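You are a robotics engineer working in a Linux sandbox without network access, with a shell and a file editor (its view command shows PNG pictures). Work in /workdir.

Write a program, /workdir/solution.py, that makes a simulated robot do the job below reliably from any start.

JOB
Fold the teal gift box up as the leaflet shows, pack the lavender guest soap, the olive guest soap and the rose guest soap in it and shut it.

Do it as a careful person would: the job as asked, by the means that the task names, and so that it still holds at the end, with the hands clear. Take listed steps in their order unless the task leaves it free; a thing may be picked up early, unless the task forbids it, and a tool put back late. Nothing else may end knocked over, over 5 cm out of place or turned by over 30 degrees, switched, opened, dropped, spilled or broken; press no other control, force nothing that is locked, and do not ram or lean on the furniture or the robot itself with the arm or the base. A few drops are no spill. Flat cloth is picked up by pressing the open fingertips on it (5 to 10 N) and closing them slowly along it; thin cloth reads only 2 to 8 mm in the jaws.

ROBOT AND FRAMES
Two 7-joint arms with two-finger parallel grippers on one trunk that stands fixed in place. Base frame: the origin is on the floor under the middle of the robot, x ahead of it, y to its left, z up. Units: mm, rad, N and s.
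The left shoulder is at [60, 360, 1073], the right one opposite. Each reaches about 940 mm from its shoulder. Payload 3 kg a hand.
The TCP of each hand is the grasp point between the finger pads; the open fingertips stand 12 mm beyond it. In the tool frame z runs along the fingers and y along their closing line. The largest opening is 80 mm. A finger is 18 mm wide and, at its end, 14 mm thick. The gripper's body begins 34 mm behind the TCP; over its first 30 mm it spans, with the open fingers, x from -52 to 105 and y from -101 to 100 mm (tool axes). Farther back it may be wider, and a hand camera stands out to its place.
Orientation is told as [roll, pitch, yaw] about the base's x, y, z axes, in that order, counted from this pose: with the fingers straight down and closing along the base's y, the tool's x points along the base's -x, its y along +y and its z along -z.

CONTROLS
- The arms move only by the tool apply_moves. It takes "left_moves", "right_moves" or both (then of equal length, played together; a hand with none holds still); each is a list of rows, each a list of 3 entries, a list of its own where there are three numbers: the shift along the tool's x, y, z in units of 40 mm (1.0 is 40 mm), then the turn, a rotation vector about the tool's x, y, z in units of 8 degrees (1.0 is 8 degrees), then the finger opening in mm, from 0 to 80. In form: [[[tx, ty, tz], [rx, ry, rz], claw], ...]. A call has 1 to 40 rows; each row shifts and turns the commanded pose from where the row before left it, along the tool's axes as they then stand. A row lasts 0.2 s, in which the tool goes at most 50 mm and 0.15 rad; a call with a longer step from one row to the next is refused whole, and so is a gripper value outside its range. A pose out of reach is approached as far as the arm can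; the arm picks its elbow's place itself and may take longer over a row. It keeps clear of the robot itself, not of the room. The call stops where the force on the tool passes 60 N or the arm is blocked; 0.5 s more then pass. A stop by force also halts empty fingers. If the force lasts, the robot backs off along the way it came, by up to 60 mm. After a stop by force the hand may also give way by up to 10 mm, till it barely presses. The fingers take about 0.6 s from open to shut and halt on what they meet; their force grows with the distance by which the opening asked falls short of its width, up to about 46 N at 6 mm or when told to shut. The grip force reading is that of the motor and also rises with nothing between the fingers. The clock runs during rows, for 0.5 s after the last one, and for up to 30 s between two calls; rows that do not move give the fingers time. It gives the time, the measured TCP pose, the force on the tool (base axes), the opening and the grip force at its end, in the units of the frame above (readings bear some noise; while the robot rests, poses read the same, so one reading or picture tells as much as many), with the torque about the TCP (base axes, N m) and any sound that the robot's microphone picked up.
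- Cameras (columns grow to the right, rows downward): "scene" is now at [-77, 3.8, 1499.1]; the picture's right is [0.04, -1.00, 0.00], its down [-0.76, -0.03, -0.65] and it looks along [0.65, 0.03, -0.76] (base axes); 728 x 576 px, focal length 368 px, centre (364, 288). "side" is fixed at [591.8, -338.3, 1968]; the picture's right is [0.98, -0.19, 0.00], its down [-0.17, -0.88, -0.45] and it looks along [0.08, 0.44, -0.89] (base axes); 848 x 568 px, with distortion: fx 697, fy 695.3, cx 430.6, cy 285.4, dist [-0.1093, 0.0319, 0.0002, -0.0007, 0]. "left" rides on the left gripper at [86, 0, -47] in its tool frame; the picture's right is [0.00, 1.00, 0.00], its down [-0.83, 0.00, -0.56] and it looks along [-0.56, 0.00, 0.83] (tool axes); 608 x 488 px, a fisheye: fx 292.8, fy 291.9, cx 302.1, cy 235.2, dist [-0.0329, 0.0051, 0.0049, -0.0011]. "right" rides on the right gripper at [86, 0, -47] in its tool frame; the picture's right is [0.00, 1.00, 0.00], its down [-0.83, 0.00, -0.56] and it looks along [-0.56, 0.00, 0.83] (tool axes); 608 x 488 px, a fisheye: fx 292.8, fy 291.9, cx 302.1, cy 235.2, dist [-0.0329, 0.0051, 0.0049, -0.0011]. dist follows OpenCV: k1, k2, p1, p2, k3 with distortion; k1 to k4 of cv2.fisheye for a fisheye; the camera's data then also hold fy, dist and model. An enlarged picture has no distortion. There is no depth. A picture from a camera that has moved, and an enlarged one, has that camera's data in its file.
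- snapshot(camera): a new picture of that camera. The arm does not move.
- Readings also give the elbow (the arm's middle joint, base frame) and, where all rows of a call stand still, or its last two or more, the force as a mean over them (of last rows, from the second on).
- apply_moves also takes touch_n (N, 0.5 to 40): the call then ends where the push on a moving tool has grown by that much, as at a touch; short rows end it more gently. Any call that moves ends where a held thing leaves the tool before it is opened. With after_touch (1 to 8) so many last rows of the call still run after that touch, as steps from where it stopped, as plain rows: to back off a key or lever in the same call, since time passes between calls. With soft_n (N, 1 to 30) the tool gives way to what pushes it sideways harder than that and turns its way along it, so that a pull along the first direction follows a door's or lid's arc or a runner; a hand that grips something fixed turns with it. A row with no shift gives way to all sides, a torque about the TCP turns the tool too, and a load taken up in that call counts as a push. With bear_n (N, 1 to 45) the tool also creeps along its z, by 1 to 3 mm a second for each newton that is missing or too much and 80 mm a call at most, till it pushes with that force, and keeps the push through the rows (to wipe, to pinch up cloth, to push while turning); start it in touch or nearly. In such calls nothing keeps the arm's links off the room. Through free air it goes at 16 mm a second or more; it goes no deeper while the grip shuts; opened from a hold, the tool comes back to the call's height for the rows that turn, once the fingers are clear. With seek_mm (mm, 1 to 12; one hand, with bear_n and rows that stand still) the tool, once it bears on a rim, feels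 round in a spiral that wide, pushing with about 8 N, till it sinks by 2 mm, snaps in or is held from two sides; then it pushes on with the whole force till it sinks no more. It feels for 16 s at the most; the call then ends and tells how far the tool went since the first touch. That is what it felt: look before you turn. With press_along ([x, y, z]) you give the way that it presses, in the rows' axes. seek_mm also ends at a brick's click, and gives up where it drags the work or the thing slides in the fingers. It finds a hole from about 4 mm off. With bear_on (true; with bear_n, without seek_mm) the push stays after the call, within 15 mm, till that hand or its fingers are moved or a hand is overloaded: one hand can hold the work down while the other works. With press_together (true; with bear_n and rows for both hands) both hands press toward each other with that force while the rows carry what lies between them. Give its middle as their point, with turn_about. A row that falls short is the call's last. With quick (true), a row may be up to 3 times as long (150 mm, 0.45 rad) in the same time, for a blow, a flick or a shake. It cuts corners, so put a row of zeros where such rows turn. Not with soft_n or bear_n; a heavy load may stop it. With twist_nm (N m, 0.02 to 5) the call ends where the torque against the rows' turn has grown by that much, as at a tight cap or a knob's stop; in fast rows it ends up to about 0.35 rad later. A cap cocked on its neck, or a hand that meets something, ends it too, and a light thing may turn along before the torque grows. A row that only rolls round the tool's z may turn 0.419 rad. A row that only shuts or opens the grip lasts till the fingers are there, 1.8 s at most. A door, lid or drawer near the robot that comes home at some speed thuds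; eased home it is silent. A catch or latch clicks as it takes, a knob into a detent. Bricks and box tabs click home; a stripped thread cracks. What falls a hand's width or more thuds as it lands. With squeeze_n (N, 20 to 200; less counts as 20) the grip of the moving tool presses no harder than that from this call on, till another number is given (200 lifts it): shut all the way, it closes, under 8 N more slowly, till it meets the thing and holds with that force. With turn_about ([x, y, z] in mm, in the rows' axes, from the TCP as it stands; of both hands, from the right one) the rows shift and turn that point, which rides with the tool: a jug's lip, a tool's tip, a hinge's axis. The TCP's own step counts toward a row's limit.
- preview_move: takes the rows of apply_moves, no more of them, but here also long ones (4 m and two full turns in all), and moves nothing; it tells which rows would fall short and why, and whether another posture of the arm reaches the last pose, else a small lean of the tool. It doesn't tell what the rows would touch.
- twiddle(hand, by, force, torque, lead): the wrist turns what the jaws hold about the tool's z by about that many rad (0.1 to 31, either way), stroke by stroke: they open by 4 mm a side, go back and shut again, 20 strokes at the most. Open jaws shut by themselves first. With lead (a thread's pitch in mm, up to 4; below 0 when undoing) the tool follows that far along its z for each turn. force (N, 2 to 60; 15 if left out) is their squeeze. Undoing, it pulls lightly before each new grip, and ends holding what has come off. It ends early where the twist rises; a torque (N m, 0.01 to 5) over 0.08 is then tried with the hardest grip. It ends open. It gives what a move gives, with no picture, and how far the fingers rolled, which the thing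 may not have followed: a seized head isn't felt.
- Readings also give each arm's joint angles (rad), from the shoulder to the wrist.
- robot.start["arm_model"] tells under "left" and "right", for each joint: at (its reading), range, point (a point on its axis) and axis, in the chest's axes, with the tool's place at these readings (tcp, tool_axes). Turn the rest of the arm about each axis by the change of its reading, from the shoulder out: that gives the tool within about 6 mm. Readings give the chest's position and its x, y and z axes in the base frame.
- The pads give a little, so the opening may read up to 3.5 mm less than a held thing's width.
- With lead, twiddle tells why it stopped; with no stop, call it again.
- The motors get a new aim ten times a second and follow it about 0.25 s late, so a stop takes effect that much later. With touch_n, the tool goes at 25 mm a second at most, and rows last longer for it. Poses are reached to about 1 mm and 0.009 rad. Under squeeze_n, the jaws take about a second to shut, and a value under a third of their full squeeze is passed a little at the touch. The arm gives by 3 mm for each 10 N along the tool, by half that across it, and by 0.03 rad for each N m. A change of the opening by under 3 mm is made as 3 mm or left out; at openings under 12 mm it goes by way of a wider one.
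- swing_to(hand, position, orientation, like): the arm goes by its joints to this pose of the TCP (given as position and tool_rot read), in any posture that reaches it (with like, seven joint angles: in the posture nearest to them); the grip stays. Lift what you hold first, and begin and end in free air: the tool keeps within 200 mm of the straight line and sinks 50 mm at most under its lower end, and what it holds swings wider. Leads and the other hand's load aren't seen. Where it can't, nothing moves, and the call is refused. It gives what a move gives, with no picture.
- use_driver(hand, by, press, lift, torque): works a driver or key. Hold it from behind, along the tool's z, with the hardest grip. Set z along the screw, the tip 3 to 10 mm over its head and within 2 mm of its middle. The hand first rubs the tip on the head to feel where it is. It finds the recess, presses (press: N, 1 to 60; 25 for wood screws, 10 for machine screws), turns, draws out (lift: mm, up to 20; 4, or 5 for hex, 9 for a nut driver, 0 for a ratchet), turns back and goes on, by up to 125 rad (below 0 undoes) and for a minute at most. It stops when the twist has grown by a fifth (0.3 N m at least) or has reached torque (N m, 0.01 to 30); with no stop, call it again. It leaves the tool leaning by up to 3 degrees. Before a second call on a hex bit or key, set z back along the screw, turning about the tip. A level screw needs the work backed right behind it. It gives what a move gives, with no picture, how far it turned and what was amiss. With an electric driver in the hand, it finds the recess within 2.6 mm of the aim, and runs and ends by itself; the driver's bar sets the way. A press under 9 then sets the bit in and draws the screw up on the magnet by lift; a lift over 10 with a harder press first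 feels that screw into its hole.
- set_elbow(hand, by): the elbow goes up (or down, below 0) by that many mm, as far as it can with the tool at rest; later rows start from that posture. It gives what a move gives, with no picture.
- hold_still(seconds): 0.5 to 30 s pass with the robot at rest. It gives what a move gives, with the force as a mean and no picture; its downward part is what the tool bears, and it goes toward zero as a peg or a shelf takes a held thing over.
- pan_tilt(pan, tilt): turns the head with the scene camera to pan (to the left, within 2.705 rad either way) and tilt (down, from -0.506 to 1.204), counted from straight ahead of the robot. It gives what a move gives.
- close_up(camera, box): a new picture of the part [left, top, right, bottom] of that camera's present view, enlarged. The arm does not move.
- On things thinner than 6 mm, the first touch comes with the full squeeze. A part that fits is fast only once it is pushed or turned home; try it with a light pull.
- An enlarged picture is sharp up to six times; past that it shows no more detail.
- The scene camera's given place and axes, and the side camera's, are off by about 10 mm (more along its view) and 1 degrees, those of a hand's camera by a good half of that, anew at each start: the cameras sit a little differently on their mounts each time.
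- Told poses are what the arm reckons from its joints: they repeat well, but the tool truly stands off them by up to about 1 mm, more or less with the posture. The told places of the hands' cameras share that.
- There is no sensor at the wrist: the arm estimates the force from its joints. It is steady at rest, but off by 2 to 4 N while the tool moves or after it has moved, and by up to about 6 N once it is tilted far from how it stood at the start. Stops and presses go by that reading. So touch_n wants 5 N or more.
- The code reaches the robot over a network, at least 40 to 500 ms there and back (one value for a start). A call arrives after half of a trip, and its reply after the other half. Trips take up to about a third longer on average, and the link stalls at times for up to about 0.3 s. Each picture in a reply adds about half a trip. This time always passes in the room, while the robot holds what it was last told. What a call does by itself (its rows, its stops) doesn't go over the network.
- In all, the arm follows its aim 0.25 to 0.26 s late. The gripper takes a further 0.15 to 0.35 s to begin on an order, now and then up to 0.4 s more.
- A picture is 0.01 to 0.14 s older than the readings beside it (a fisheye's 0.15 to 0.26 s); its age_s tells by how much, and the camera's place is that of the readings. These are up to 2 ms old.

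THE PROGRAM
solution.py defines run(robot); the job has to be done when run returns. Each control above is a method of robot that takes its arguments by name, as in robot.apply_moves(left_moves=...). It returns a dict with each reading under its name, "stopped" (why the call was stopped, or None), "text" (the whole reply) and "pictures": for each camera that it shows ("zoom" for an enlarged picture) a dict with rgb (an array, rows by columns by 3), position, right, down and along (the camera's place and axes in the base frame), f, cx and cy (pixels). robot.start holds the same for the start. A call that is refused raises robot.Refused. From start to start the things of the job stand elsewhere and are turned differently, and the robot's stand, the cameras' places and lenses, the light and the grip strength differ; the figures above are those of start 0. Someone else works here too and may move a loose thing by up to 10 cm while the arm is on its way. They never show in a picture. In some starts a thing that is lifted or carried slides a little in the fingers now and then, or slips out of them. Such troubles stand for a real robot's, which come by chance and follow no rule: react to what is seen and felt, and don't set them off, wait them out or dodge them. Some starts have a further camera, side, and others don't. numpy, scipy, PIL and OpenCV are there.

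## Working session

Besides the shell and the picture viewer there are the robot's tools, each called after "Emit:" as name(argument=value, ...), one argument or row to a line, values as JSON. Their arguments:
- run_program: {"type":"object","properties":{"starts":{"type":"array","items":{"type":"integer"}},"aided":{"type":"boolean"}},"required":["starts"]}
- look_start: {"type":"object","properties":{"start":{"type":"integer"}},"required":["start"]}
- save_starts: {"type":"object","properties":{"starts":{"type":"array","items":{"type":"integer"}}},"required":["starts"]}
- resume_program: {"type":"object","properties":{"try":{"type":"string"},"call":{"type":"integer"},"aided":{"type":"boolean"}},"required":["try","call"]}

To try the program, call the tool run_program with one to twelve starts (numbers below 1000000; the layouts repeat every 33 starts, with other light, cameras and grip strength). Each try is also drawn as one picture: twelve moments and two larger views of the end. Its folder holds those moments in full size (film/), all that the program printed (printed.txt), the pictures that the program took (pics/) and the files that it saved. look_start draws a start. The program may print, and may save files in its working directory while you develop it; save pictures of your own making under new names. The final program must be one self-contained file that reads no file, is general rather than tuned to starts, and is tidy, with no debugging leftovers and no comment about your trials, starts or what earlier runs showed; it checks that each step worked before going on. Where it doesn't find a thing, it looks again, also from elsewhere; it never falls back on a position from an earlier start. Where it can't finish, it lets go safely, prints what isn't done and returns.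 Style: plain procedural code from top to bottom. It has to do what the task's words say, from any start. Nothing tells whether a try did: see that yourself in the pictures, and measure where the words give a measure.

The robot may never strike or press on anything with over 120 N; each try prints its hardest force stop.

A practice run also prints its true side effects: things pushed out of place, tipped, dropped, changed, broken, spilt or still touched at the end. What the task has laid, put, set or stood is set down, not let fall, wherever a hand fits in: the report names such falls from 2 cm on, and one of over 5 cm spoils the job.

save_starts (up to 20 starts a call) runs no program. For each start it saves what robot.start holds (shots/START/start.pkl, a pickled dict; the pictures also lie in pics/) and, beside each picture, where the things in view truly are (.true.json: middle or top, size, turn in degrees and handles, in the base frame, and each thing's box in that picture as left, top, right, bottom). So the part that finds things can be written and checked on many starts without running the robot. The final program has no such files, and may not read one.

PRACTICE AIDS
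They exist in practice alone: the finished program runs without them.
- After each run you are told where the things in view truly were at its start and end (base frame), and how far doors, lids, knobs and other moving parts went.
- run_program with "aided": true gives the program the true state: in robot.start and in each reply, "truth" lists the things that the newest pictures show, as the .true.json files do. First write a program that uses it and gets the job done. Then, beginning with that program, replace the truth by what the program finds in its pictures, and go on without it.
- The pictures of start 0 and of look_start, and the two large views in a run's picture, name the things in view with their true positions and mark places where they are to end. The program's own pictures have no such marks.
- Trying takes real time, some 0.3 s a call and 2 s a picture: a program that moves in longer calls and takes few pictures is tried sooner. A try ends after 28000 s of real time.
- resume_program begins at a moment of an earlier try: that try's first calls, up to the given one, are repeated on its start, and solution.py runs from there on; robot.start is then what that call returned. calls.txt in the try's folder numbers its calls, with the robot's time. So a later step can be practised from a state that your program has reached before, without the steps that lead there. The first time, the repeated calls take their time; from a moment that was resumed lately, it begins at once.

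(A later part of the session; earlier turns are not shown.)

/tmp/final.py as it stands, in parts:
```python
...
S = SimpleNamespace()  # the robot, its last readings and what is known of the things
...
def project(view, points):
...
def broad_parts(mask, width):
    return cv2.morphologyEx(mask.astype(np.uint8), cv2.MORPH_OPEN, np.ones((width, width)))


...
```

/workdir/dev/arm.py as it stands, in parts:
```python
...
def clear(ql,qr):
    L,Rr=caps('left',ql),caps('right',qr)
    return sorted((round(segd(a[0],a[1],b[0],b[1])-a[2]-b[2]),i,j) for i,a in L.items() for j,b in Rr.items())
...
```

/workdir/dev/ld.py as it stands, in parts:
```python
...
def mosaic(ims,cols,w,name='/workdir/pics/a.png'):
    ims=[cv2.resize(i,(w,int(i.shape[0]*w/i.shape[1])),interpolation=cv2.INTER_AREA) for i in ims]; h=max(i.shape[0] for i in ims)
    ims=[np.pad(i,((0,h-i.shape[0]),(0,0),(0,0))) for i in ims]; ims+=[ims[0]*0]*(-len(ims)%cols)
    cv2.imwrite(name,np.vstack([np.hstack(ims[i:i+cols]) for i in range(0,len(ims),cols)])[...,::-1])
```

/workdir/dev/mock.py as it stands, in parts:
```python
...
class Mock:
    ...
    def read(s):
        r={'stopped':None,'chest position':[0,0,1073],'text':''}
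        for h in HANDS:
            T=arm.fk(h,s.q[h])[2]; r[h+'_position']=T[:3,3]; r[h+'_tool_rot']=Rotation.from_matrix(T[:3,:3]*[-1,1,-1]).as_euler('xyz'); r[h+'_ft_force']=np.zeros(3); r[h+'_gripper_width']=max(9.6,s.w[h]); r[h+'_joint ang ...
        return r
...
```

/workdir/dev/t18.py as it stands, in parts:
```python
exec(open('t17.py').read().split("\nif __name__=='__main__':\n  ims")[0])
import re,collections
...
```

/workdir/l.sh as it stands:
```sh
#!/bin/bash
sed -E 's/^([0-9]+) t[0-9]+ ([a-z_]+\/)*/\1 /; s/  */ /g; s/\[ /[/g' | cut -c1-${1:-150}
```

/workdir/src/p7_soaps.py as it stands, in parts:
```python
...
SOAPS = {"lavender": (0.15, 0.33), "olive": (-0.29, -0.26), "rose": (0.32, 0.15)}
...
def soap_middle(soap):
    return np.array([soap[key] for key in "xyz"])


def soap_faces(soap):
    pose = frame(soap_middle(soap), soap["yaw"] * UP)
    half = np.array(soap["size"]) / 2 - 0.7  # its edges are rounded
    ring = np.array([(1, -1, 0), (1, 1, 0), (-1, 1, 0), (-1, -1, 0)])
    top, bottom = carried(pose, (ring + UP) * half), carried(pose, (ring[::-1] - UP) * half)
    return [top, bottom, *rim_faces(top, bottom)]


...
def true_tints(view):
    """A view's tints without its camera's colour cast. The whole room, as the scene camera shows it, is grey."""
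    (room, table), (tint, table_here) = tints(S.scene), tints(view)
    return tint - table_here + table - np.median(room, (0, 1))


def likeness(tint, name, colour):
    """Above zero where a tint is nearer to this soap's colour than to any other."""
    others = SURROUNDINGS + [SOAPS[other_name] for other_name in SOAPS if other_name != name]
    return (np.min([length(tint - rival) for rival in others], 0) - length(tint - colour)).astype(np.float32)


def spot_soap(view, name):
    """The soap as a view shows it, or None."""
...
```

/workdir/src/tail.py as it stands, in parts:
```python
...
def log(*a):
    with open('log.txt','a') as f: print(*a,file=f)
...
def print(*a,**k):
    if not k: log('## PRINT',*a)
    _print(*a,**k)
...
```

View /workdir/runs/060_start67/film.png

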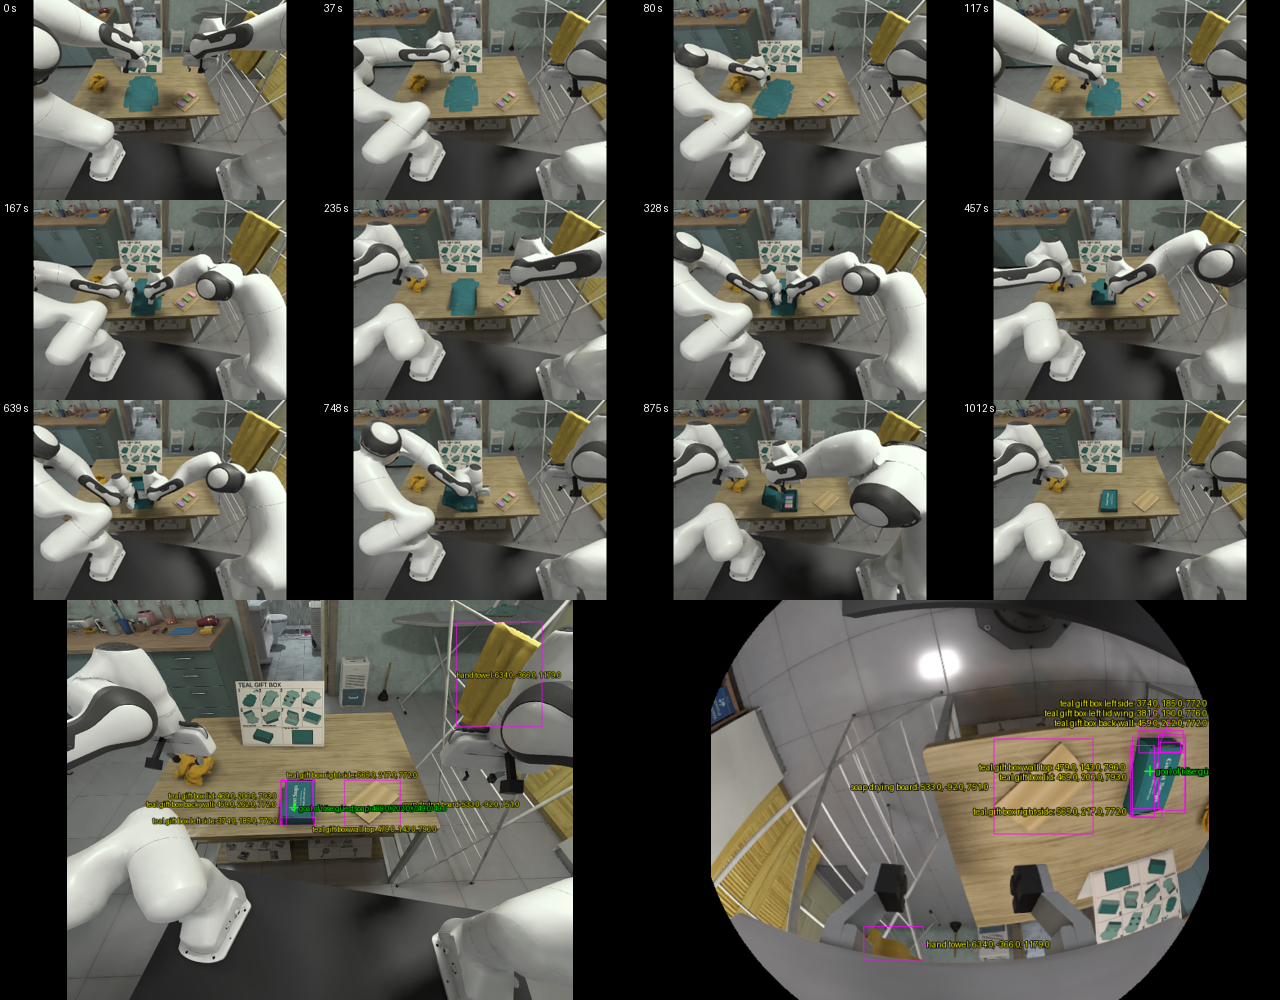

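```bash
cd /workdir && for r in 66 67 68 69 70 73 74 75; do echo == $r; grep -E '## (soap|PRINT)' runs/060_start$r/log.txt | sed 's/## soap //; s/  */ /g' | cut -c1-60 | tr '\n' ';'; echo; done; sed -n '/^250 /,/^300 /p' runs/060_start75/log.txt | ./l.sh 140 | sed -n 14,60p
```

```text
== 66
rose scene [703. -10. 764.] 36;lavender scene none;lavender scene none;lavender scene none;lavender scene none;lavender scene none;lavender scene none;lavender scene none;lavender scene none;lavender scene none;lavender scene none;lavender scene none;lavender scene none;lavender scene none;lavender scene none;lavender scene none;lavender right none;lavender right [844. -44. 767.] 36;olive scene [774. -27. 764.] 36;lavender scene [843. -43. 764.] 36;lavender right [844. -42. 769.] 36;lavender scene [617. 162. 757.] 36;olive scene [774. -27. 764.] 36;olive right [774. -27. 761.] 36;olive scene [573. 155. 757.] 36;rose scene [703. -10. 764.] 36;rose right [703. -9. 763.] 36;rose scene [528. 150. 764.] 21;lavender scene [616. 162. 757.] 36;olive scene [574. 156. 757.] 36;rose scene [528. 150. 764.] 21;## PRINT The box is folded, packed and shut.;
== 67
rose scene none;rose scene none;rose scene [ 591. -136. 766.] 36;olive scene none;olive scene none;olive scene [535. -93. 766.] 36;lavender scene [477. -49. 766.] 36;lavender scene [477. -49. 766.] 36;lavender right [467. -43. 757.] 21;lavender scene [501. 212. 759.] 36;olive scene [535. -93. 766.] 36;olive right [532. -91. 766.] 36;olive scene none;olive scene [460. 206. 759.] 36;rose scene [ 591. -136. 766.] 36;rose right [ 589. -136. 768.] 36;rose scene none;rose scene none;rose scene [420. 198. 759.] 36;lavender scene [500. 213. 759.] 36;olive scene [456. 204. 767.] 21;rose scene [418. 198. 767.] 21;## PRINT shut_lid: the left hand did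 not get where it was se;## PRINT The box is folded, packed and shut.;
== 68
lavender scene none;lavender scene none;lavender scene none;lavender scene none;lavender scene [826. 19. 756.] 36;olive scene [756. 32. 756.] 36;rose scene [685. 43. 756.] 36;lavender scene [826. 19. 756.] 36;lavender left [826. 18. 763.] 36;lavender scene [545. 195. 749.] 36;olive scene [756. 31. 756.] 36;olive left [757. 31. 756.] 36;olive scene [502. 186. 749.] 36;rose scene [684. 44. 756.] 36;rose left [684. 43. 753.] 36;rose scene [459. 175. 756.] 21;lavender scene [541. 195. 756.] 21;olive scene [497. 185. 756.] 21;rose scene [459. 175. 756.] 21;## PRINT The box is folded, packed and shut.;
== 69
rose scene none;rose scene none;rose scene none;rose scene [ 447. -342. 768.] 36;lavender scene [ 591. -343. 768.] 36;olive scene [ 519. -343. 768.] 36;lavender scene [ 591. -342. 768.] 36;lavender right [ 592. -342. 768.] 36;lavender scene [611. -98. 761.] 36;olive scene [ 519. -342. 768.] 36;olive right [ 520. -342. 767.] 36;olive scene [572. -84. 761.] 36;rose scene [ 447. -342. 768.] 36;rose right [ 447. -342. 767.] 36;## PRINT pack_soap: the fingers did not get the rose soap;rose scene [ 532. -363. 768.] 36;rose right [ 532. -364. 767.] 36;rose scene none;rose scene [533. -71. 761.] 36;lavender scene [610. -98. 761.] 36;olive scene [572. -82. 761.] 36;rose scene [533. -71. 761.] 36;## PRINT The box is folded, packed and shut.;
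== 70
olive scene [817. -78. 755.] 36;lavender scene [887. -60. 755.] 36;rose scene [747. -95. 755.] 36;lavender scene [887. -60. 755.] 36;lavender right [886. -59. 762.] 36;lavender scene [651. 91. 748.] 36;olive scene [817. -78. 755.] 36;olive right [815. -77. 756.] 36;olive scene [613. 88. 748.] 36;rose scene [747. -95. 755.] 36;rose right [748. -95. 758.] 36;rose scene [565. 84. 756.] 21;lavender scene [651. 91. 748.] 36;olive scene [613. 88. 748.] 36;rose scene [565. 84. 756.] 21;## PRINT The box is folded, packed and shut.;
== 73
rose scene [756. 96. 769.] 36;lavender scene [770. -46. 769.] 36;olive scene [764. 26. 769.] 36;lavender scene [770. -46. 769.] 36;lavender right [773. -46. 771.] 36;lavender scene [602. 178. 762.] 36;olive scene [764. 25. 769.] 36;olive left [765. 25. 769.] 36;olive scene [558. 174. 762.] 36;rose scene [756. 96. 769.] 36;rose left [757. 97. 770.] 36;rose scene [515. 171. 762.] 36;lavender scene [602. 178. 762.] 36;olive scene [552. 173. 770.] 21;rose scene [510. 170. 770.] 21;## PRINT The box is folded, packed and shut.;
== 74
olive scene none;olive scene [ 692. -168. 770.] 36;rose scene [698. -97. 770.] 36;lavender scene none;lavender scene [ 696. -255. 770.] 36;lavender scene [ 683. -240. 770.] 36;lavender right [ 683. -233. 765.] 21;lavender scene none;lavender scene none;lavender scene [656. 121. 763.] 36;olive scene [ 692. -168. 770.] 36;olive right [ 690. -166. 769.] 36;## PRINT pack_soap: the fingers did not get the olive soap;olive scene [ 681. -220. 770.] 36;olive right [ 679. -217. 769.] 36;olive scene none;olive scene none;olive scene [614. 117. 763.] 36;rose scene [698. -97. 770.] 36;rose right [697. -95. 769.] 36;rose scene [567. 115. 770.] 21;lavender scene [655. 122. 763.] 36;olive scene [614. 119. 763.] 36;rose scene [582.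 117. 763.] 36;## PRINT The box is folded, packed and shut.;
== 75
## PRINT roll_front: the fingers did not get the front wall;olive scene [645. -22. 755.] 36;lavender scene [696. 28. 755.] 36;rose scene [592. -72. 755.] 36;lavender scene [697. 27. 755.] 36;lavender right [697. 26. 755.] 21;## PRINT pack_soap: the lavender soap slipped out of the fin;lavender scene [696. 26. 755.] 36;lavender right [696. 23. 757.] 21;lavender scene [546. 179. 748.] 36;olive scene [645. -22. 755.] 36;olive right [644. -22. 752.] 36;olive scene [502. 179. 748.] 36;rose scene [592. -71. 755.] 36;rose right [591. -71. 754.] 36;rose scene [460. 176. 748.] 36;lavender scene [545. 179. 748.] 36;olive scene [502. 179. 748.] 36;rose scene [457. 175. 755.] 21;## PRINT The box is folded, packed and shut.;
262 grip R [73.6 -63.2 59.9] F [1 1 0] g79.6
263 rise R [73.6 -62.7 119.8] F [1 0 -1] g79.6
264 rise R [73.7 -62.9 127.7] F [1 1 -2] g79.6
265 swing swing left [-2.1 1. 2. 2.6 -0.9 1.2 0.6]
266 travel L [-225. -100.3 313.6] F [0 0 0] g79.9
267 swing swing right [0.7 -0.3 0. 2.5 0. 0.9 0.7]
268 travel R [514.8 -271.1 364.6] F [0 0 -2] g79.6
269 close_up
270 close_up
271 snapshot
272 close_up
273 close_up
274 travel R [-534.4 186.6 312. ] F [0 -1 -2] g79.6
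275 swing swing right [0.3 -0.2 0. 2.6 -0. 0.8 -0. ]
276 travel R [-494.5 110.5 229.9] F [-1 -1 -1] g79.6
277 snapshot
278 swing swing right [0.3 -0.6 0. 2.7 0. 1.1 0.3]
279 travel R [-569.7 228.6 364.3] F [0 -1 0] g79.6
280 close_up
281 close_up
## look 0.12/0.12/0.08/0.16/0.37/0.33/0.39/0.41 281 [532.9 263.1 -96.6] LS=72 RS=74 LFE=75 RFE=75 LBE=85 RBE=87 FW=2 WT=-3 IW=2 BW=0 LID=0 L
282 travel L [-120.4 -84.5 231.1] F [1 0 0] g79.9
283 swing swing left [-1. 0.8 1.2 2.2 -0.8 0.8 -1.1]
284 travel L [-7.9 98.9 14. ] F [0 -2 -1] g79.9
285 touch_down L [-7.3 98.8 5.4] F [-1 -2 1] g79.9 touch
286 bear L [-7.3 99. 4.9] F [-2 -9 24] g79.9
287 travel R [357.1 -146.3 261.6] F [0 0 -1] g0.0
288 swing swing right [0.5 0.6 0.6 1.9 -0.4 0.8 -0.1]
289 travel R [53.7 -183.8 8.6] F [0 1 -2] g0.0
290 come_down R [54.1 -182.5 -3.9] F [0 2 -1] g0.0
291 come_down R [52.1 -183.9 2.2] F [0 0 -2] g0.0
292 bear R [53. -175.8 0. ] F [5 -11 -1] g0.0
293 lift_edge R [53. -144.5 52.3] F [3 -4 2] g0.0
294 lift_edge R [52.5 -186.7 32. ] F [0 1 -1] g0.0
295 roll_front R [65.5 -210.3 5.7] F [1 1 -1] g44.3
296 roll_front R [66.5 -156.3 48.7] F [1 -3 1] g43.6
297 roll_front R [64.5 -47. 50.3] F [0 0 1] g36.7
298 roll_front R [64. -44. 52.] F [2 0 4] g36.7 touch
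299 roll_front R [64.8 -48.6 51. ] F [-2 -1 5] g37.1
300 roll_front R [66.1 -44.2 30.7] F [-1 2 5] g36.4
```

```bash
cd /workdir && grep -E '^(454|455) ' runs/060_start67/text.txt | cut -c1-900; sed -n '/^463 /,/^494 /p' runs/060_start67/log.txt | ./l.sh 120; grep -c 'push_blank' runs/060_start74/log.txt; grep '## done' runs/060_start74/log.txt | head -4
```

```text
454 ['left_joint angles: [-1.82, 0.737, 1.203, 2.686, -0.185, 0.49, -0.267]', 'left_elbow: [77.1, 606.0, 1287.0]', 'right_joint angles: [0.131, 0.81, 0.702, 2.037, 0.216, 0.173, -1.353]', 'right_elbow: [323.0, -271.9, 1245.2]', "left joints allow a turn about the tool's z of: [4.014, -2.967]"]
455 ['left_joint angles: [-1.84, 0.691, 1.433, 2.775, -0.115, 0.424, -0.117]', 'left_elbow: [83.3, 585.0, 1309.1]', 'right_joint angles: [0.131, 0.81, 0.703, 2.037, 0.215, 0.173, -1.353]', 'right_elbow: [323.0, -271.9, 1245.2]', "left joints allow a turn about the tool's z of: [4.189, -2.967]", "stopped in row 11 (left hand): the force on the tool changed by as much as was asked; the commanded pose now lies on the row's line, as far along as the tool got"]
463 swing swing left [-2.3 1.1 2.2 2.7 -0.8 1.3 0.4]
464 travel L [-72.8 293.7 302.5] F [0 0 -1] g80.0
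465 swing swing right [0.6 -0.4 0. 2.5 0. 1. 0.6]
466 travel R [-200.5 -455.4 352.4] F [-1 -1 1] g80.0
467 close_up
## look 0.89/0.49 467 [469.6 204.2 9.5] LS=90 RS=90 LFE=90 RFE=90 LBE=90 RBE=90 FW=90 WT=90 IW=90 BW=45 LID=-3 LW=99 RW=
468 travel R [-121.9 -303.7 288.1] F [-2 -1 3] g49.9
469 swing swing right [-0.1 0.4 0.9 2.2 0.4 0.4 -1.4]
470 travel R [-0.9 -64.9 58.2] F [0 -1 -1] g49.9
471 touch_down R [-1.1 -65.5 50.1] F [-1 -2 0] g49.9 touch
472 bear R [-1. -65.3 49.9] F [-5 -4 16] g49.9
473 travel L [-43.7 263.1 257.8] F [0 0 1] g0.0
474 swing swing left [-2.3 0.8 1.8 2.7 -0.1 0.8 -0.1]
475 travel L [0.1 211.9 84.3] F [1 -2 -1] g0.0
476 tuck_flap L [-0.4 90. 109.8] F [2 0 0] g40.4
477 tuck_flap L [-0.1 54.8 80.4] F [1 1 1] g77.8
478 tuck_flap R [-0.5 -73.3 51.9] F [-1 -1 -1] g49.9
479 tuck_flap R [-0.8 -111.1 64.5] F [-1 0 -2] g49.9
480 tuck_flap L [0.8 34.6 57.6] F [0 2 1] g77.8
481 tuck_flap R [0.5 -64.2 94.7] F [-1 -2 -1] g49.9
482 tuck_flap L [0.3 31.3 46.1] F [0 10 16] g78.1 R [1. -55.1 57.5] F [-1 -5 -1] g49.9
483 tuck_flap R [1.1 -113.6 87.7] F [0 0 -1] g49.9
484 rise R [0.9 -113.7 211.8] F [-1 0 -2] g49.9
485 swing swing right [0.6 -0.4 0. 2.5 0. 1. 0.6]
486 travel R [-202.7 -456.8 352.6] F [0 -2 1] g49.9
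487 tuck_flap L [-0.2 28.8 31.9] F [-1 0 3] g78.1
488 wait
489 tuck_flap L [0.4 158.2 67.5] F [1 -1 1] g77.8
490 rise L [0.6 158.2 200.5] F [1 -2 -1] g77.8
491 wait
492 swing swing left [-2.3 1.1 2.2 2.7 -0.8 1.3 0.5]
493 travel L [-72.4 291.5 302.2] F [0 -2 0] g77.8
494 close_up
112
## done 1 survey 24 t54
## done 2 place_blank 211 t520
## done 3 fold_side 234 t583
## done 4 fold_side 259 t652
```

```bash
cd /workdir && grep -E '## (look|done)' runs/060_start75/log.txt | sed 's/  */ /g' | cut -c1-70 | head -30; sed -n '/^234 /,/^246 /p' runs/060_start75/log.txt | ./l.sh 140; echo; grep -E '## look' runs/060_start74/log.txt | sed 's/  */ /g' | cut -c1-50 | head -18; echo;  grep -E '## (look|done)' runs/060_start73/log.txt | sed 's/  */ /g' | cut -c1-50 | head -45 | tr '\n' ';'
```

```text
## done 1 survey 24 t47
## look 1.00/1.00 35 [529.9 282.1 -10.2] LS=0 RS=0 LFE=0 RFE=0 LBE=0 R
## look 1.00/1.00 46 [506.8 233.5 -23.7] LS=0 RS=0 LFE=0 RFE=0 LBE=0 R
## look 1.00/1.00 57 [471.9 193.5 -37.7] LS=0 RS=0 LFE=0 RFE=0 LBE=0 R
## look 1.00/1.00 68 [528.9 262.9 -50.2] LS=0 RS=0 LFE=0 RFE=0 LBE=0 R
## look 1.00/1.00 79 [483.6 310.4 -57.8] LS=0 RS=0 LFE=0 RFE=0 LBE=0 R
## look 1.00/1.00 90 [491.7 297.4 -64.3] LS=0 RS=0 LFE=0 RFE=0 LBE=0 R
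## look 1.00/1.00 101 [499.8 273. -75.6] LS=0 RS=0 LFE=0 RFE=0 LBE=0 R
## look 1.00/1.00 112 [496.3 282.5 -77.5] LS=0 RS=0 LFE=0 RFE=0 LBE=0 
## done 2 place_blank 123 t272
## look 1.00/1.00 146 [496.7 281.8 -77.5] LS=78 RS=0 LFE=0 RFE=0 LBE=0
## done 3 fold_side 146 t329
## look 0.99/0.99 171 [497.2 282.2 -77.4] LS=78 RS=78 LFE=0 RFE=0 LBE=
## done 4 fold_side 171 t391
## look 1.00/1.00 203 [497.5 282.9 -77.3] LS=72 RS=78 LFE=75 RFE=0 LBE
## done 5 fold_ears 203 t464
## look 1.00/1.00 235 [497.5 282.6 -77.3] LS=72 RS=73 LFE=75 RFE=75 LB
## done 6 fold_ears 235 t538
## look 0.12/0.12/0.08/0.16/0.37/0.33/0.39/0.41 281 [532.9 263.1 -96.6
## look 0.84/0.86 322 [532.7 263.5 -96.3] LS=72 RS=74 LFE=75 RFE=75 LB
## done 7 roll_front 322 t748
## look 1.00/1.00 334 [501. 169.6 -0. ] LS=90 RS=90 LFE=90 RFE=90 LBE=
## done 8 bring_tray 334 t776
## look 1.00/1.00 348 [498.2 170.1 -0.3] LS=90 RS=90 LFE=90 RFE=90 LBE
## done 9 fold_back_wall 348 t817
## look 1.00/1.00 tip1 360 [677.3 300.1 105.3] LS=90 RS=90 LFE=90 RFE=
## done 10 bring_tray 360 t846
## look 1.00/1.00 tip1 385 [677.6 299.6 105.2] LS=90 RS=90 LFE=90 RFE=
## done 11 fold_wing 385 t909
## look 1.00/1.00 tip1 410 [677.5 300.6 105.4] LS=90 RS=90 LFE=90 RFE=
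234 travel R [515.1 -272.7 364.1] F [0 1 -1] g79.9
235 close_up
## look 1.00/1.00 235 [497.5 282.6 -77.3] LS=72 RS=73 LFE=75 RFE=75 LBE=86 RBE=87 FW=0 WT=0 IW=0 BW=0 LID=0 LW=0 RW=0 FL=0
## done 6 fold_ears 235 t538
236 travel L [-138.9 -21.3 231.3] F [-1 -1 0] g79.9
237 swing swing left [-1.3 0.8 1.2 2.3 -0.9 0.7 -0.8]
238 travel L [-7.8 97.9 15.3] F [-1 1 0] g79.9
239 touch_down L [-7.6 97.7 5.4] F [0 1 -1] g79.9 touch
240 bear L [-7.7 97.7 4.9] F [-1 -5 24] g79.9
241 travel R [330.6 -236.5 261.4] F [1 1 -2] g0.0
242 swing swing right [0.4 0.5 0.7 2.1 -0.4 0.8 -0.5]
243 travel R [53.2 -183.6 9.2] F [0 1 0] g0.0
244 come_down R [51.9 -183.1 -4.3] F [0 0 -2] g0.0
245 come_down R [53. -183.5 1.9] F [0 0 -1] g0.0
246 bear R [52.4 -171.8 2.2] F [0 -3 1] g0.0

## look 1.00/1.00 35 [681. 171.7 -8. ] LS=0 RS=0 L
## look 1.00/1.00 46 [683.8 228.4 -20.9] LS=0 RS=0
## look 1.00/1.00 57 [664.1 181.2 -28.8] LS=0 RS=0
## look 1.00/1.00 68 [673.4 203.8 -33.5] LS=0 RS=0
## look 1.00/1.00 79 [622.3 239.8 -51. ] LS=0 RS=0
## look 1.00/1.00 90 [584.9 290.9 -68.2] LS=0 RS=0
## look 1.00/1.00 101 [584.2 231. -84.8] LS=0 RS=0
## look 1.00/1.00 112 [595.2 233. -88.3] LS=0 RS=0
## look 1.00/1.00 123 [591.1 206.8 -94.4] LS=0 RS=
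## look 1.00/1.00 134 [591.1 206.9 -94.4] LS=0 RS=
## look 1.00/1.00 145 [591.1 206.9 -94.4] LS=0 RS=
## look 1.00/1.00 156 [591. 206.9 -94.4] LS=0 RS=0
## look 1.00/1.00 167 [591. 206.9 -94.4] LS=0 RS=0
## look 1.00/1.00 178 [591. 206.9 -94.4] LS=0 RS=0
## look 1.00/1.00 189 [591. 206.9 -94.4] LS=0 RS=0
## look 1.00/1.00 200 [591. 206.9 -94.4] LS=0 RS=0
## look 1.00/1.00 234 [591.7 206.7 -94.4] LS=78 RS
## look 0.99/0.99 259 [592.4 207. -94.2] LS=78 RS=

## done 1 survey 24 t45;## look 1.00/1.00 35 [652.5 380.6 31.1] LS=0 RS=0 ;## look 1.00/1.00 46 [594.9 352.6 14. ] LS=0 RS=0 ;## look 1.00/1.00 57 [532. 341.1 -2.7] LS=0 RS=0 L;## look 1.00/1.00 68 [551.7 337.1 -11.8] LS=0 RS=0;## look 1.00/1.00 79 [579.6 315. -28.8] LS=0 RS=0 ;## look 1.00/1.00 90 [555.2 286.7 -37.6] LS=0 RS=0;## look 1.00/1.00 101 [568.7 268. -44.8] LS=0 RS=0;## look 1.00/1.00 112 [526.1 316.7 -62. ] LS=0 RS=;## look 1.00/1.00 123 [521.2 320.1 -59.6] LS=0 RS=;## look 1.00/1.00 134 [529.5 279.3 -78.3] LS=0 RS=;## done 2 place_blank 145 t288;## look 0.99/0.99 168 [528.5 279. -78.4] LS=78 RS=;## done 3 fold_side 168 t341;## look 0.99/0.99 193 [529.1 279. -78.5] LS=78 RS=;## done 4 fold_side 193 t398;## look 0.99/0.99 225 [529.5 280. -78.4] LS=73 RS=;## done 5 fold_ears 225 t465;## look 0.99/1.00 257 [529.9 279.6 -78.4] LS=73 RS;## done 6 fold_ears 257 t531;## look 0.95/0.98 304 [528.6 277.6 -78.9] LS=73 RS;## done 7 roll_front 304 t624;## look 1.00/1.00 316 [568.8 110.5 -0. ] LS=90 RS=;## done 8 bring_tray 316 t648;## look 1.00/1.00 330 [569.2 110.9 -0.4] LS=90 RS=;## done 9 fold_back_wall 330 t684;## look 1.00/1.00 tip1 342 [729. 331. 100.] LS=90 ;## done 10 bring_tray 342 t712;## look 0.99/0.99 tip1 367 [729.4 331. 100.1] LS=9;## done 11 fold_wing 367 t768;## look 0.99/1.00 tip1 392 [729.6 331.6 100.1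] LS=;## done 12 fold_wing 392 t826;## look 0.98/0.98 tip1 417 [728.5 332. 100.5] LS=9;## done 13 fold_flap 417 t877;## look 0.99/1.00 429 [557.5 169.6 4.3] LS=90 RS=9;## done 14 bring_tray 429 t904;## look 1.00/0.99 439 [559.6 168.7 4.3] LS=90 RS=9;## done 15 firm_tabs 439 t923;## look 1.00/1.00 464 [558.9 168.3 4.1] LS=90 RS=9;## done 16 pack_soap 465 t964;## look 1.00/1.00 487 [559. 168.4 4.2] LS=90 RS=90;## done 17 pack_soap 488 t1006;## look 1.00/1.00 510 [558.9 168.6 4.2] LS=90 RS=9;## done 18 pack_soap 511 t1048;## done 19 check_soaps 514 t1048;
```

View /workdir/runs/060_start73/film.png

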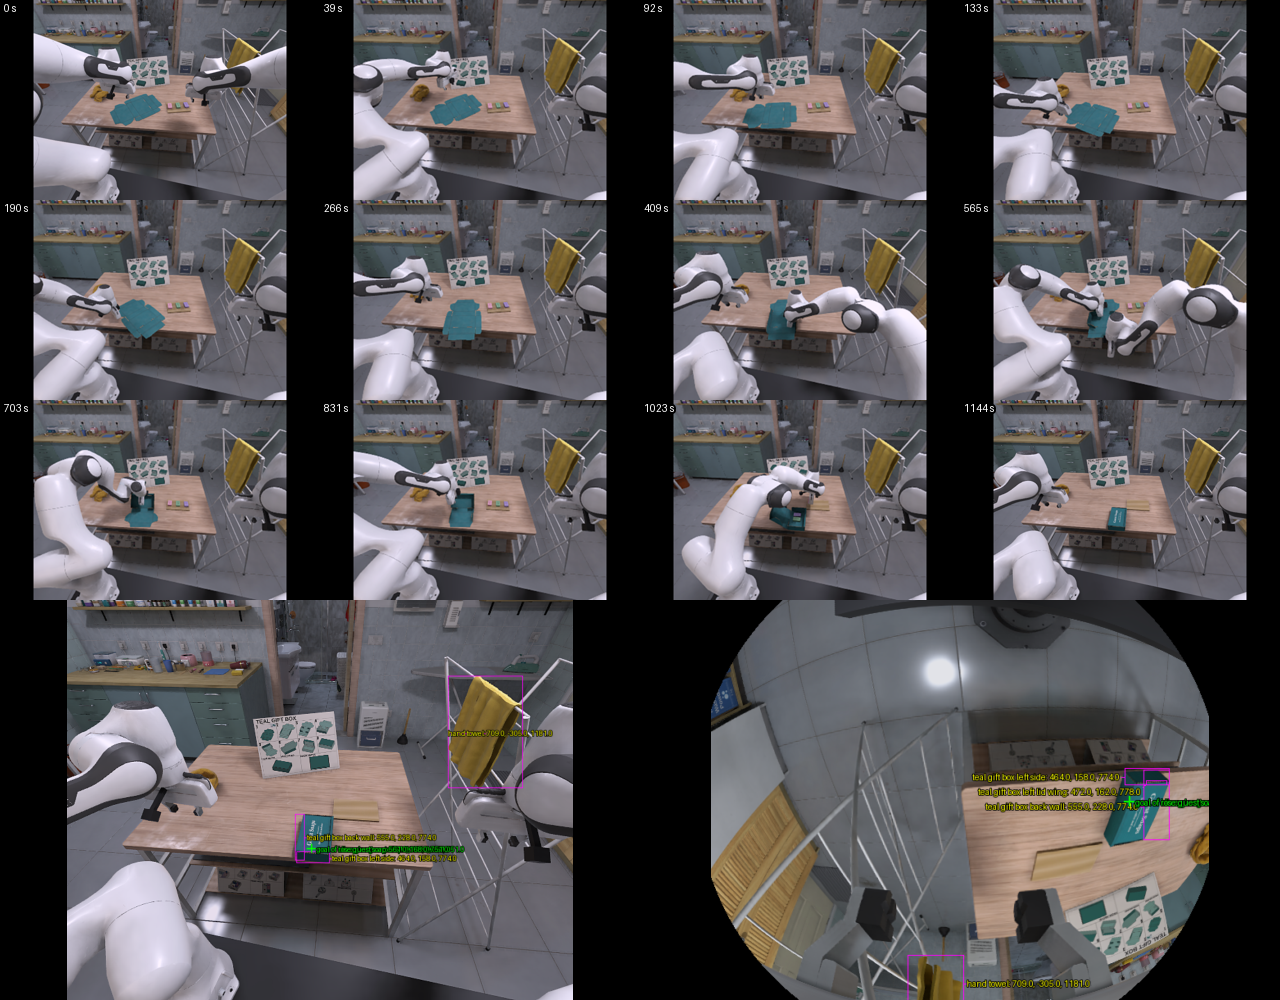

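```bash
cd /workdir && sed -n '/^113 /,/^146 /p' runs/060_start74/log.txt | ./l.sh 140; sed -n '/^305 /,/^342 /p' runs/060_start73/log.txt | ./l.sh 120 | grep -v -E 'swing|close_up'; ls runs/060_start73/ | tr '\n' ' ' | cut -c1-1500
```

```text
113 travel L [-219.5 -112.3 218.6] F [-2 0 0] g0.0
114 swing swing left [-1.1 0.8 1.1 2. -0.9 0.9 -1. ]
115 travel L [-165.1 78. 8.1] F [0 1 2] g0.0
116 come_down L [-165.1 78.8 0.9] F [-1 1 1] g0.0 touch
117 come_down L [-165.1 77.7 1.3] F [-1 1 2] g0.0
118 push_blank L [-115.2 105.2 2.4] F [0 0 1] g0.0
119 push_blank L [-157.9 79.1 5. ] F [1 0 1] g0.0
120 rise L [-158.7 78.9 120.2] F [-3 0 0] g0.0
121 swing swing left [-1.9 0.9 1.8 2.5 -1. 1.2 0.5]
122 travel L [-250.1 -277. 299.2] F [1 -1 2] g0.0
123 close_up
## look 1.00/1.00 123 [591.1 206.8 -94.4] LS=0 RS=0 LFE=0 RFE=0 LBE=0 RBE=0 FW=0 WT=0 IW=0 BW=0 LID=0 LW=0 RW=0 FL=0
124 travel R [324.3 -200.5 249.7] F [0 0 2] g0.0
125 swing swing right [0.3 0.5 0.6 2. -0.4 0.7 1.3]
126 travel R [53.4 -187.6 8.8] F [-1 0 1] g0.0
127 come_down R [53.1 -188.1 -4.7] F [-2 0 1] g0.0
128 come_down R [52.8 -187.4 2.4] F [0 0 1] g0.0
129 push_blank R [47.3 -163.4 1.7] F [0 0 1] g0.0
130 push_blank R [53.4 -180.8 4.6] F [0 1 2] g0.0
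131 rise R [53.4 -181.7 119.7] F [0 0 0] g0.0
132 swing swing right [0.7 -0.4 0. 2.6 0. 0.9 0.7]
133 travel R [511.6 -212.2 348.8] F [-2 1 0] g0.0
134 close_up
## look 1.00/1.00 134 [591.1 206.9 -94.4] LS=0 RS=0 LFE=0 RFE=0 LBE=0 RBE=0 FW=0 WT=0 IW=0 BW=0 LID=0 LW=0 RW=0 FL=0
135 travel R [324.6 -198.3 248.6] F [-2 0 1] g0.0
136 swing swing right [0.3 0.5 0.6 2. -0.4 0.8 1.3]
137 travel R [52.6 -187.3 8. ] F [-2 -1 -1] g0.0
138 come_down R [52.8 -187.2 -4.8] F [0 0 0] g0.0
139 come_down R [53.3 -187.5 1.8] F [-3 0 1] g0.0
140 push_blank R [46.3 -163.4 2. ] F [-1 -1 0] g0.0
141 push_blank R [53. -181.3 4.9] F [0 0 0] g0.0
142 rise R [52.3 -181.9 120.5] F [0 1 0] g0.0
143 swing swing right [0.7 -0.4 0. 2.6 0. 0.9 0.7]
144 travel R [510.5 -213. 349.2] F [0 -1 2] g0.0
145 close_up
## look 1.00/1.00 145 [591.1 206.9 -94.4] LS=0 RS=0 LFE=0 RFE=0 LBE=0 RBE=0 FW=0 WT=0 IW=0 BW=0 LID=0 LW=0 RW=0 FL=0
146 travel R [322.9 -199.7 249.1] F [-2 0 2] g0.0
305 travel L [-140.2 -104.7 220.8] F [-2 -1 -1] g40.0
307 travel L [0.3 -58.4 70.6] F [-1 -1 0] g40.0
308 take_tray L [0.3 -58.2 29.7] F [0 -1 0] g40.0
309 grip L [0.2 -58.1 29.8] F [-1 -1 0] g9.6
310 carry_tray L [-0.1 -57.1 30.6] F [-2 1 -2] g9.6
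311 grip L [-0.2 -57.5 30.8] F [-1 1 -1] g39.7
312 leave_tray L [0.5 -57. 74.9] F [0 -1 -2] g39.7
313 rise L [1.1 -57.6 121.5] F [-1 1 -1] g39.7
315 travel L [-219.9 370.6 299.8] F [0 0 -1] g39.7
## look 1.00/1.00 316 [568.8 110.5 -0. ] LS=90 RS=90 LFE=90 RFE=90 LBE=90 RBE=90 FW=90 WT=90 IW=90 BW=0 LID=0 LW=0 RW=0 
## done 8 bring_tray 316 t648
317 travel L [-132.1 199.3 219.6] F [-2 3 0] g39.7
319 travel L [-0.2 -58. 69.9] F [-1 1 -1] g39.7
320 take_tray L [-0.2 -58.4 29.6] F [-1 1 1] g39.7
321 grip L [-0.2 -58.4 29.6] F [-1 1 1] g9.6
322 carry_tray L [0.6 95.5 121.3] F [-6 3 6] g9.6
323 wait
324 carry_tray L [0.3 -58. 30.5] F [-2 1 4] g9.6
325 grip L [0.1 -57.9 30.5] F [-2 1 1] g39.4
326 leave_tray L [-0.4 -57.9 74.8] F [-2 -1 -1] g39.4
327 rise L [-0.9 -56.9 208.5] F [0 1 -2] g39.4
329 travel L [-219.9 369.6 299.9] F [0 0 -2] g39.4
## look 1.00/1.00 330 [569.2 110.9 -0.4] LS=90 RS=90 LFE=90 RFE=90 LBE=90 RBE=90 FW=90 WT=90 IW=90 BW=40 LID=0 LW=0 RW=0
## done 9 fold_back_wall 330 t684
331 travel L [-133.8 197.2 252.5] F [-2 2 1] g39.4
333 travel L [-0.8 -58.3 69.8] F [-1 1 -1] g39.4
334 take_tray L [-0.2 -58.7 29.9] F [-1 1 2] g39.4
335 grip L [-0.2 -58.8 30.1] F [-1 0 3] g9.6
336 carry_tray L [0.4 -8.1 103.6] F [-2 4 -2] g9.6
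337 grip L [0.3 -8.1 103.6] F [-2 4 -2] g40.6
338 leave_tray L [-0.4 23.2 136.5] F [1 2 -3] g40.6
339 rise L [-0. 23.6 191.3] F [0 2 -1] g40.6
341 travel L [213.5 348.7 299.4] F [0 0 -1] g40.6
calls.txt film film.png log.txt look035.jpg look035.pkl look046.jpg look046.pkl look057.jpg look057.pkl look068.jpg look068.pkl look079.jpg look079.pkl look090.jpg look090.pkl look101.jpg look101.pkl look112.jpg look112.pkl look123.jpg look123.pkl look134.jpg look134.pkl look168.jpg look168.pkl look193.jpg look193.pkl look225.jpg look225.pkl look257.jpg look257.pkl look304.jpg look304.pkl look316.jpg look316.pkl look330.jpg look330.pkl look342.jpg look342.pkl look367.jpg look367.pkl look392.jpg look392.pkl look417.jpg look417.pkl look429.jpg look429.pkl look439.jpg look439.pkl look464.jpg look464.pkl look487.jpg look487.pkl look510.jpg look510.pkl look541.jpg look541.pkl look551.jpg look551.pkl pics printed.txt soap440.pkl soap441.pkl soap442.pkl soap443.pkl soap447.pkl soap465.pkl soap466.pkl soap470.pkl soap488.pkl soap489.pkl soap493.pkl soap511.pkl soap512.pkl soap513.pkl soap514.pkl solution.py state024.pkl state145.pkl state168.pkl state193.pkl state225.pkl state257.pkl state304.pkl state316.pkl state330.pkl state342.pkl state367.pkl state392.pkl state417.pkl state429.pkl state439.pkl state465.pkl state488.pkl state511.pkl state514.pkl state551.pkl text.txt 
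```

```bash
cd /workdir && ls -t dev | head -20; ls runs/*/soap*.pkl | wc -l; ls -d runs/05[4-9]* runs/06* | tr '\n' ' '; nproc; grep -l spot_soap dev/*.py
```

```text
t18.py
t17.py
ld.py
t16.py
t10.py
t9.py
t15.py
mock.py
t14.py
edge.py
t13.py
arm.py
places.pkl
t12.py
jt.py
t7.py
t11.py
t5.py
sub.py
t8.py
642
runs/054_start2 runs/055_start10 runs/055_start11 runs/055_start5 runs/055_start6 runs/055_start8 runs/055_start9 runs/056_start10 runs/057_start10 runs/058_start10 runs/058_start12 runs/058_start13 runs/058_start14 runs/058_start5 runs/058_start6 runs/059_start13 runs/059_start15 runs/059_start16 runs/059_start18 runs/059_start19 runs/059_start43 runs/059_start45 runs/059_start47 runs/060_start66 runs/060_start67 runs/060_start68 runs/060_start69 runs/060_start70 runs/060_start73 runs/060_start74 runs/060_start75 2
dev/t7.py
```

```bash
cd /workdir && cat dev/t7.py; cat dev/ld.py; ls runs/05[4-9]*/soap*.pkl runs/060*/soap*.pkl | wc -l; ls shots | tr '\n' ' '
```

```text
exec(open('t4.py').read().split("\nif __name__")[0])
for s in STARTS:
    D=setup(s); map_table(); T=D['truth']; h=[k for k in D if k.startswith('soap_')][0]; o=[]; t0=time.time()
    S.mount[h[5:]][:]=0
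    for v in (S.scene,make_view('scene',D['soaps']),make_view(h[5:],D[h])):
        for n in SOAPS:
            r=spot_soap(v,n); t=T[n+' guest soap']
            o.append('-' if r is None else f"{np.hypot(r['x']-t['centre'][0],r['y']-t['centre'][1]):.0f},{wrap(r['yaw']-t['yaw'],180):.0f},{r['z']-t['centre'][2]:.0f}{'*'*SOAP_SIZES.index(r['size'])}")
        o.append('|')
    print(s,*o,round(time.time()-t0,1))
import sys,pickle,time,glob; sys.path.append('/workdir')
exec(''.join(open(f).read() for f in sorted(glob.glob('/workdir/src/p*.py'))))
np.set_printoptions(suppress=True,precision=1,linewidth=200)
STARTS=[0,2,3,37,7,9,47,44,18,6]
def fresh():
    S.height_error=dict.fromkeys(HANDS,0)
    S.box=dict.fromkeys([*PANELS,'x','y','yaw','tipped'],0.0); S.box['z']=750; S.mount={c:np.zeros(6) for c in('scene','left','right')}
def data(s): return pickle.load(open(f'/workdir/runs/031_start{s}/data.pkl','rb'))
def mosaic(ims,cols,w,name='/workdir/pics/a.png'):
    ims=[cv2.resize(i,(w,int(i.shape[0]*w/i.shape[1])),interpolation=cv2.INTER_AREA) for i in ims]; h=max(i.shape[0] for i in ims)
    ims=[np.pad(i,((0,h-i.shape[0]),(0,0),(0,0))) for i in ims]; ims+=[ims[0]*0]*(-len(ims)%cols)
    cv2.imwrite(name,np.vstack([np.hstack(ims[i:i+cols]) for i in range(0,len(ims),cols)])[...,::-1])
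458
0 1 10 11 12 13 14 15 16 17 18 19 2 3 33 34 35 36 37 38 39 4 40 41 42 43 44 45 46 47 48 49 5 50 51 52 6 7 8 9 
```

```bash
cd /workdir && cat > dev/t19.py <<'EOF'
exec(open('/workdir/dev/ld.py').read())
import re,os
def cases(run):
    n=None
    for l in open(f'/workdir/runs/{run}/log.txt'):
        m=re.match(r'(\d+) t',l)
        if m: n=int(m[1])
        m=re.match(r'## soap (\w+) (\w+) (.*)',l)
        if m: yield n,m[1],m[2],m[3]
_st={}
def load(run,n):
    if run not in _st:
        _st.clear(); _st[run]=pickle.load(open(sorted(glob.glob(f'/workdir/runs/{run}/state*.pkl'))[0],'rb'))
    vars(S).update(_st[run]); S.scene.rgb=S.scene.rgb.astype(np.float32)
    v,S.box,S.mount,T=pickle.load(open(f'/workdir/runs/{run}/soap{n:03d}.pkl','rb')); v.rgb=v.rgb.astype(np.float32)+0.5
    return v,T
def show(v,name,r):
    im=v.rgb.astype(np.uint8).copy(); m=(likeness(true_tints(v),name,SOAPS[name])>0)&(v.rgb.max(-1)>40)
    cv2.drawContours(im,cv2.findContours(broad_parts(m,5),cv2.RETR_LIST,cv2.CHAIN_APPROX_NONE)[0],-1,(255,255,0))
    if r:
        for f in soap_faces(r): cv2.polylines(im,[np.round(project(v,f)).astype(np.int32)],True,(255,0,0))
    return im
if __name__=='__main__':
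    ims=[]
    for run,sel in (('060_start66',lambda k,c:k in(1,2,3,16,17)),('060_start67',lambda k,c:c[2]=='right' and c[1]=='lavender' or k in(12,16)),('060_start74',lambda k,c:k in(0,3,6,7)),('060_start75',lambda k,c:k==4)):
        for k,c in enumerate(cases(run)):
            if sel(k,c):
                v,T=load(run,c[0]); r=spot_soap(v,c[1]); print(run,c,r and np.round(soap_middle(r))); im=show(v,c[1],r); cv2.putText(im,f'{run[-2:]} {c[1]}',(10,40),0,1.2,(255,255,255),2); ims.append(im)
    mosaic(ims[:12],4,420)
EOF
python dev/t19.py
```

```text
060_start66 (378, 'lavender', 'scene', 'none') None
060_start66 (379, 'lavender', 'scene', 'none') None
060_start66 (380, 'lavender', 'scene', 'none') None
060_start66 (396, 'lavender', 'right', 'none') None
060_start66 (398, 'lavender', 'right', '[844. -44. 767.] 36') [845. -44. 767.]
060_start67 (376, 'lavender', 'right', '[467. -43. 757.] 21') [467. -43. 757.]
060_start67 (417, 'olive', 'scene', 'none') None
060_start67 (441, 'rose', 'scene', 'none') None
060_start74 (505, 'olive', 'scene', 'none') None
060_start74 (508, 'lavender', 'scene', 'none') None
060_start74 (514, 'lavender', 'right', '[ 683. -233.  765.] 21') [ 683. -232.  764.]
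060_start74 (532, 'lavender', 'scene', 'none') None
060_start75 (465, 'lavender', 'right', '[697.  26. 755.] 21') [696.  24. 757.]
```

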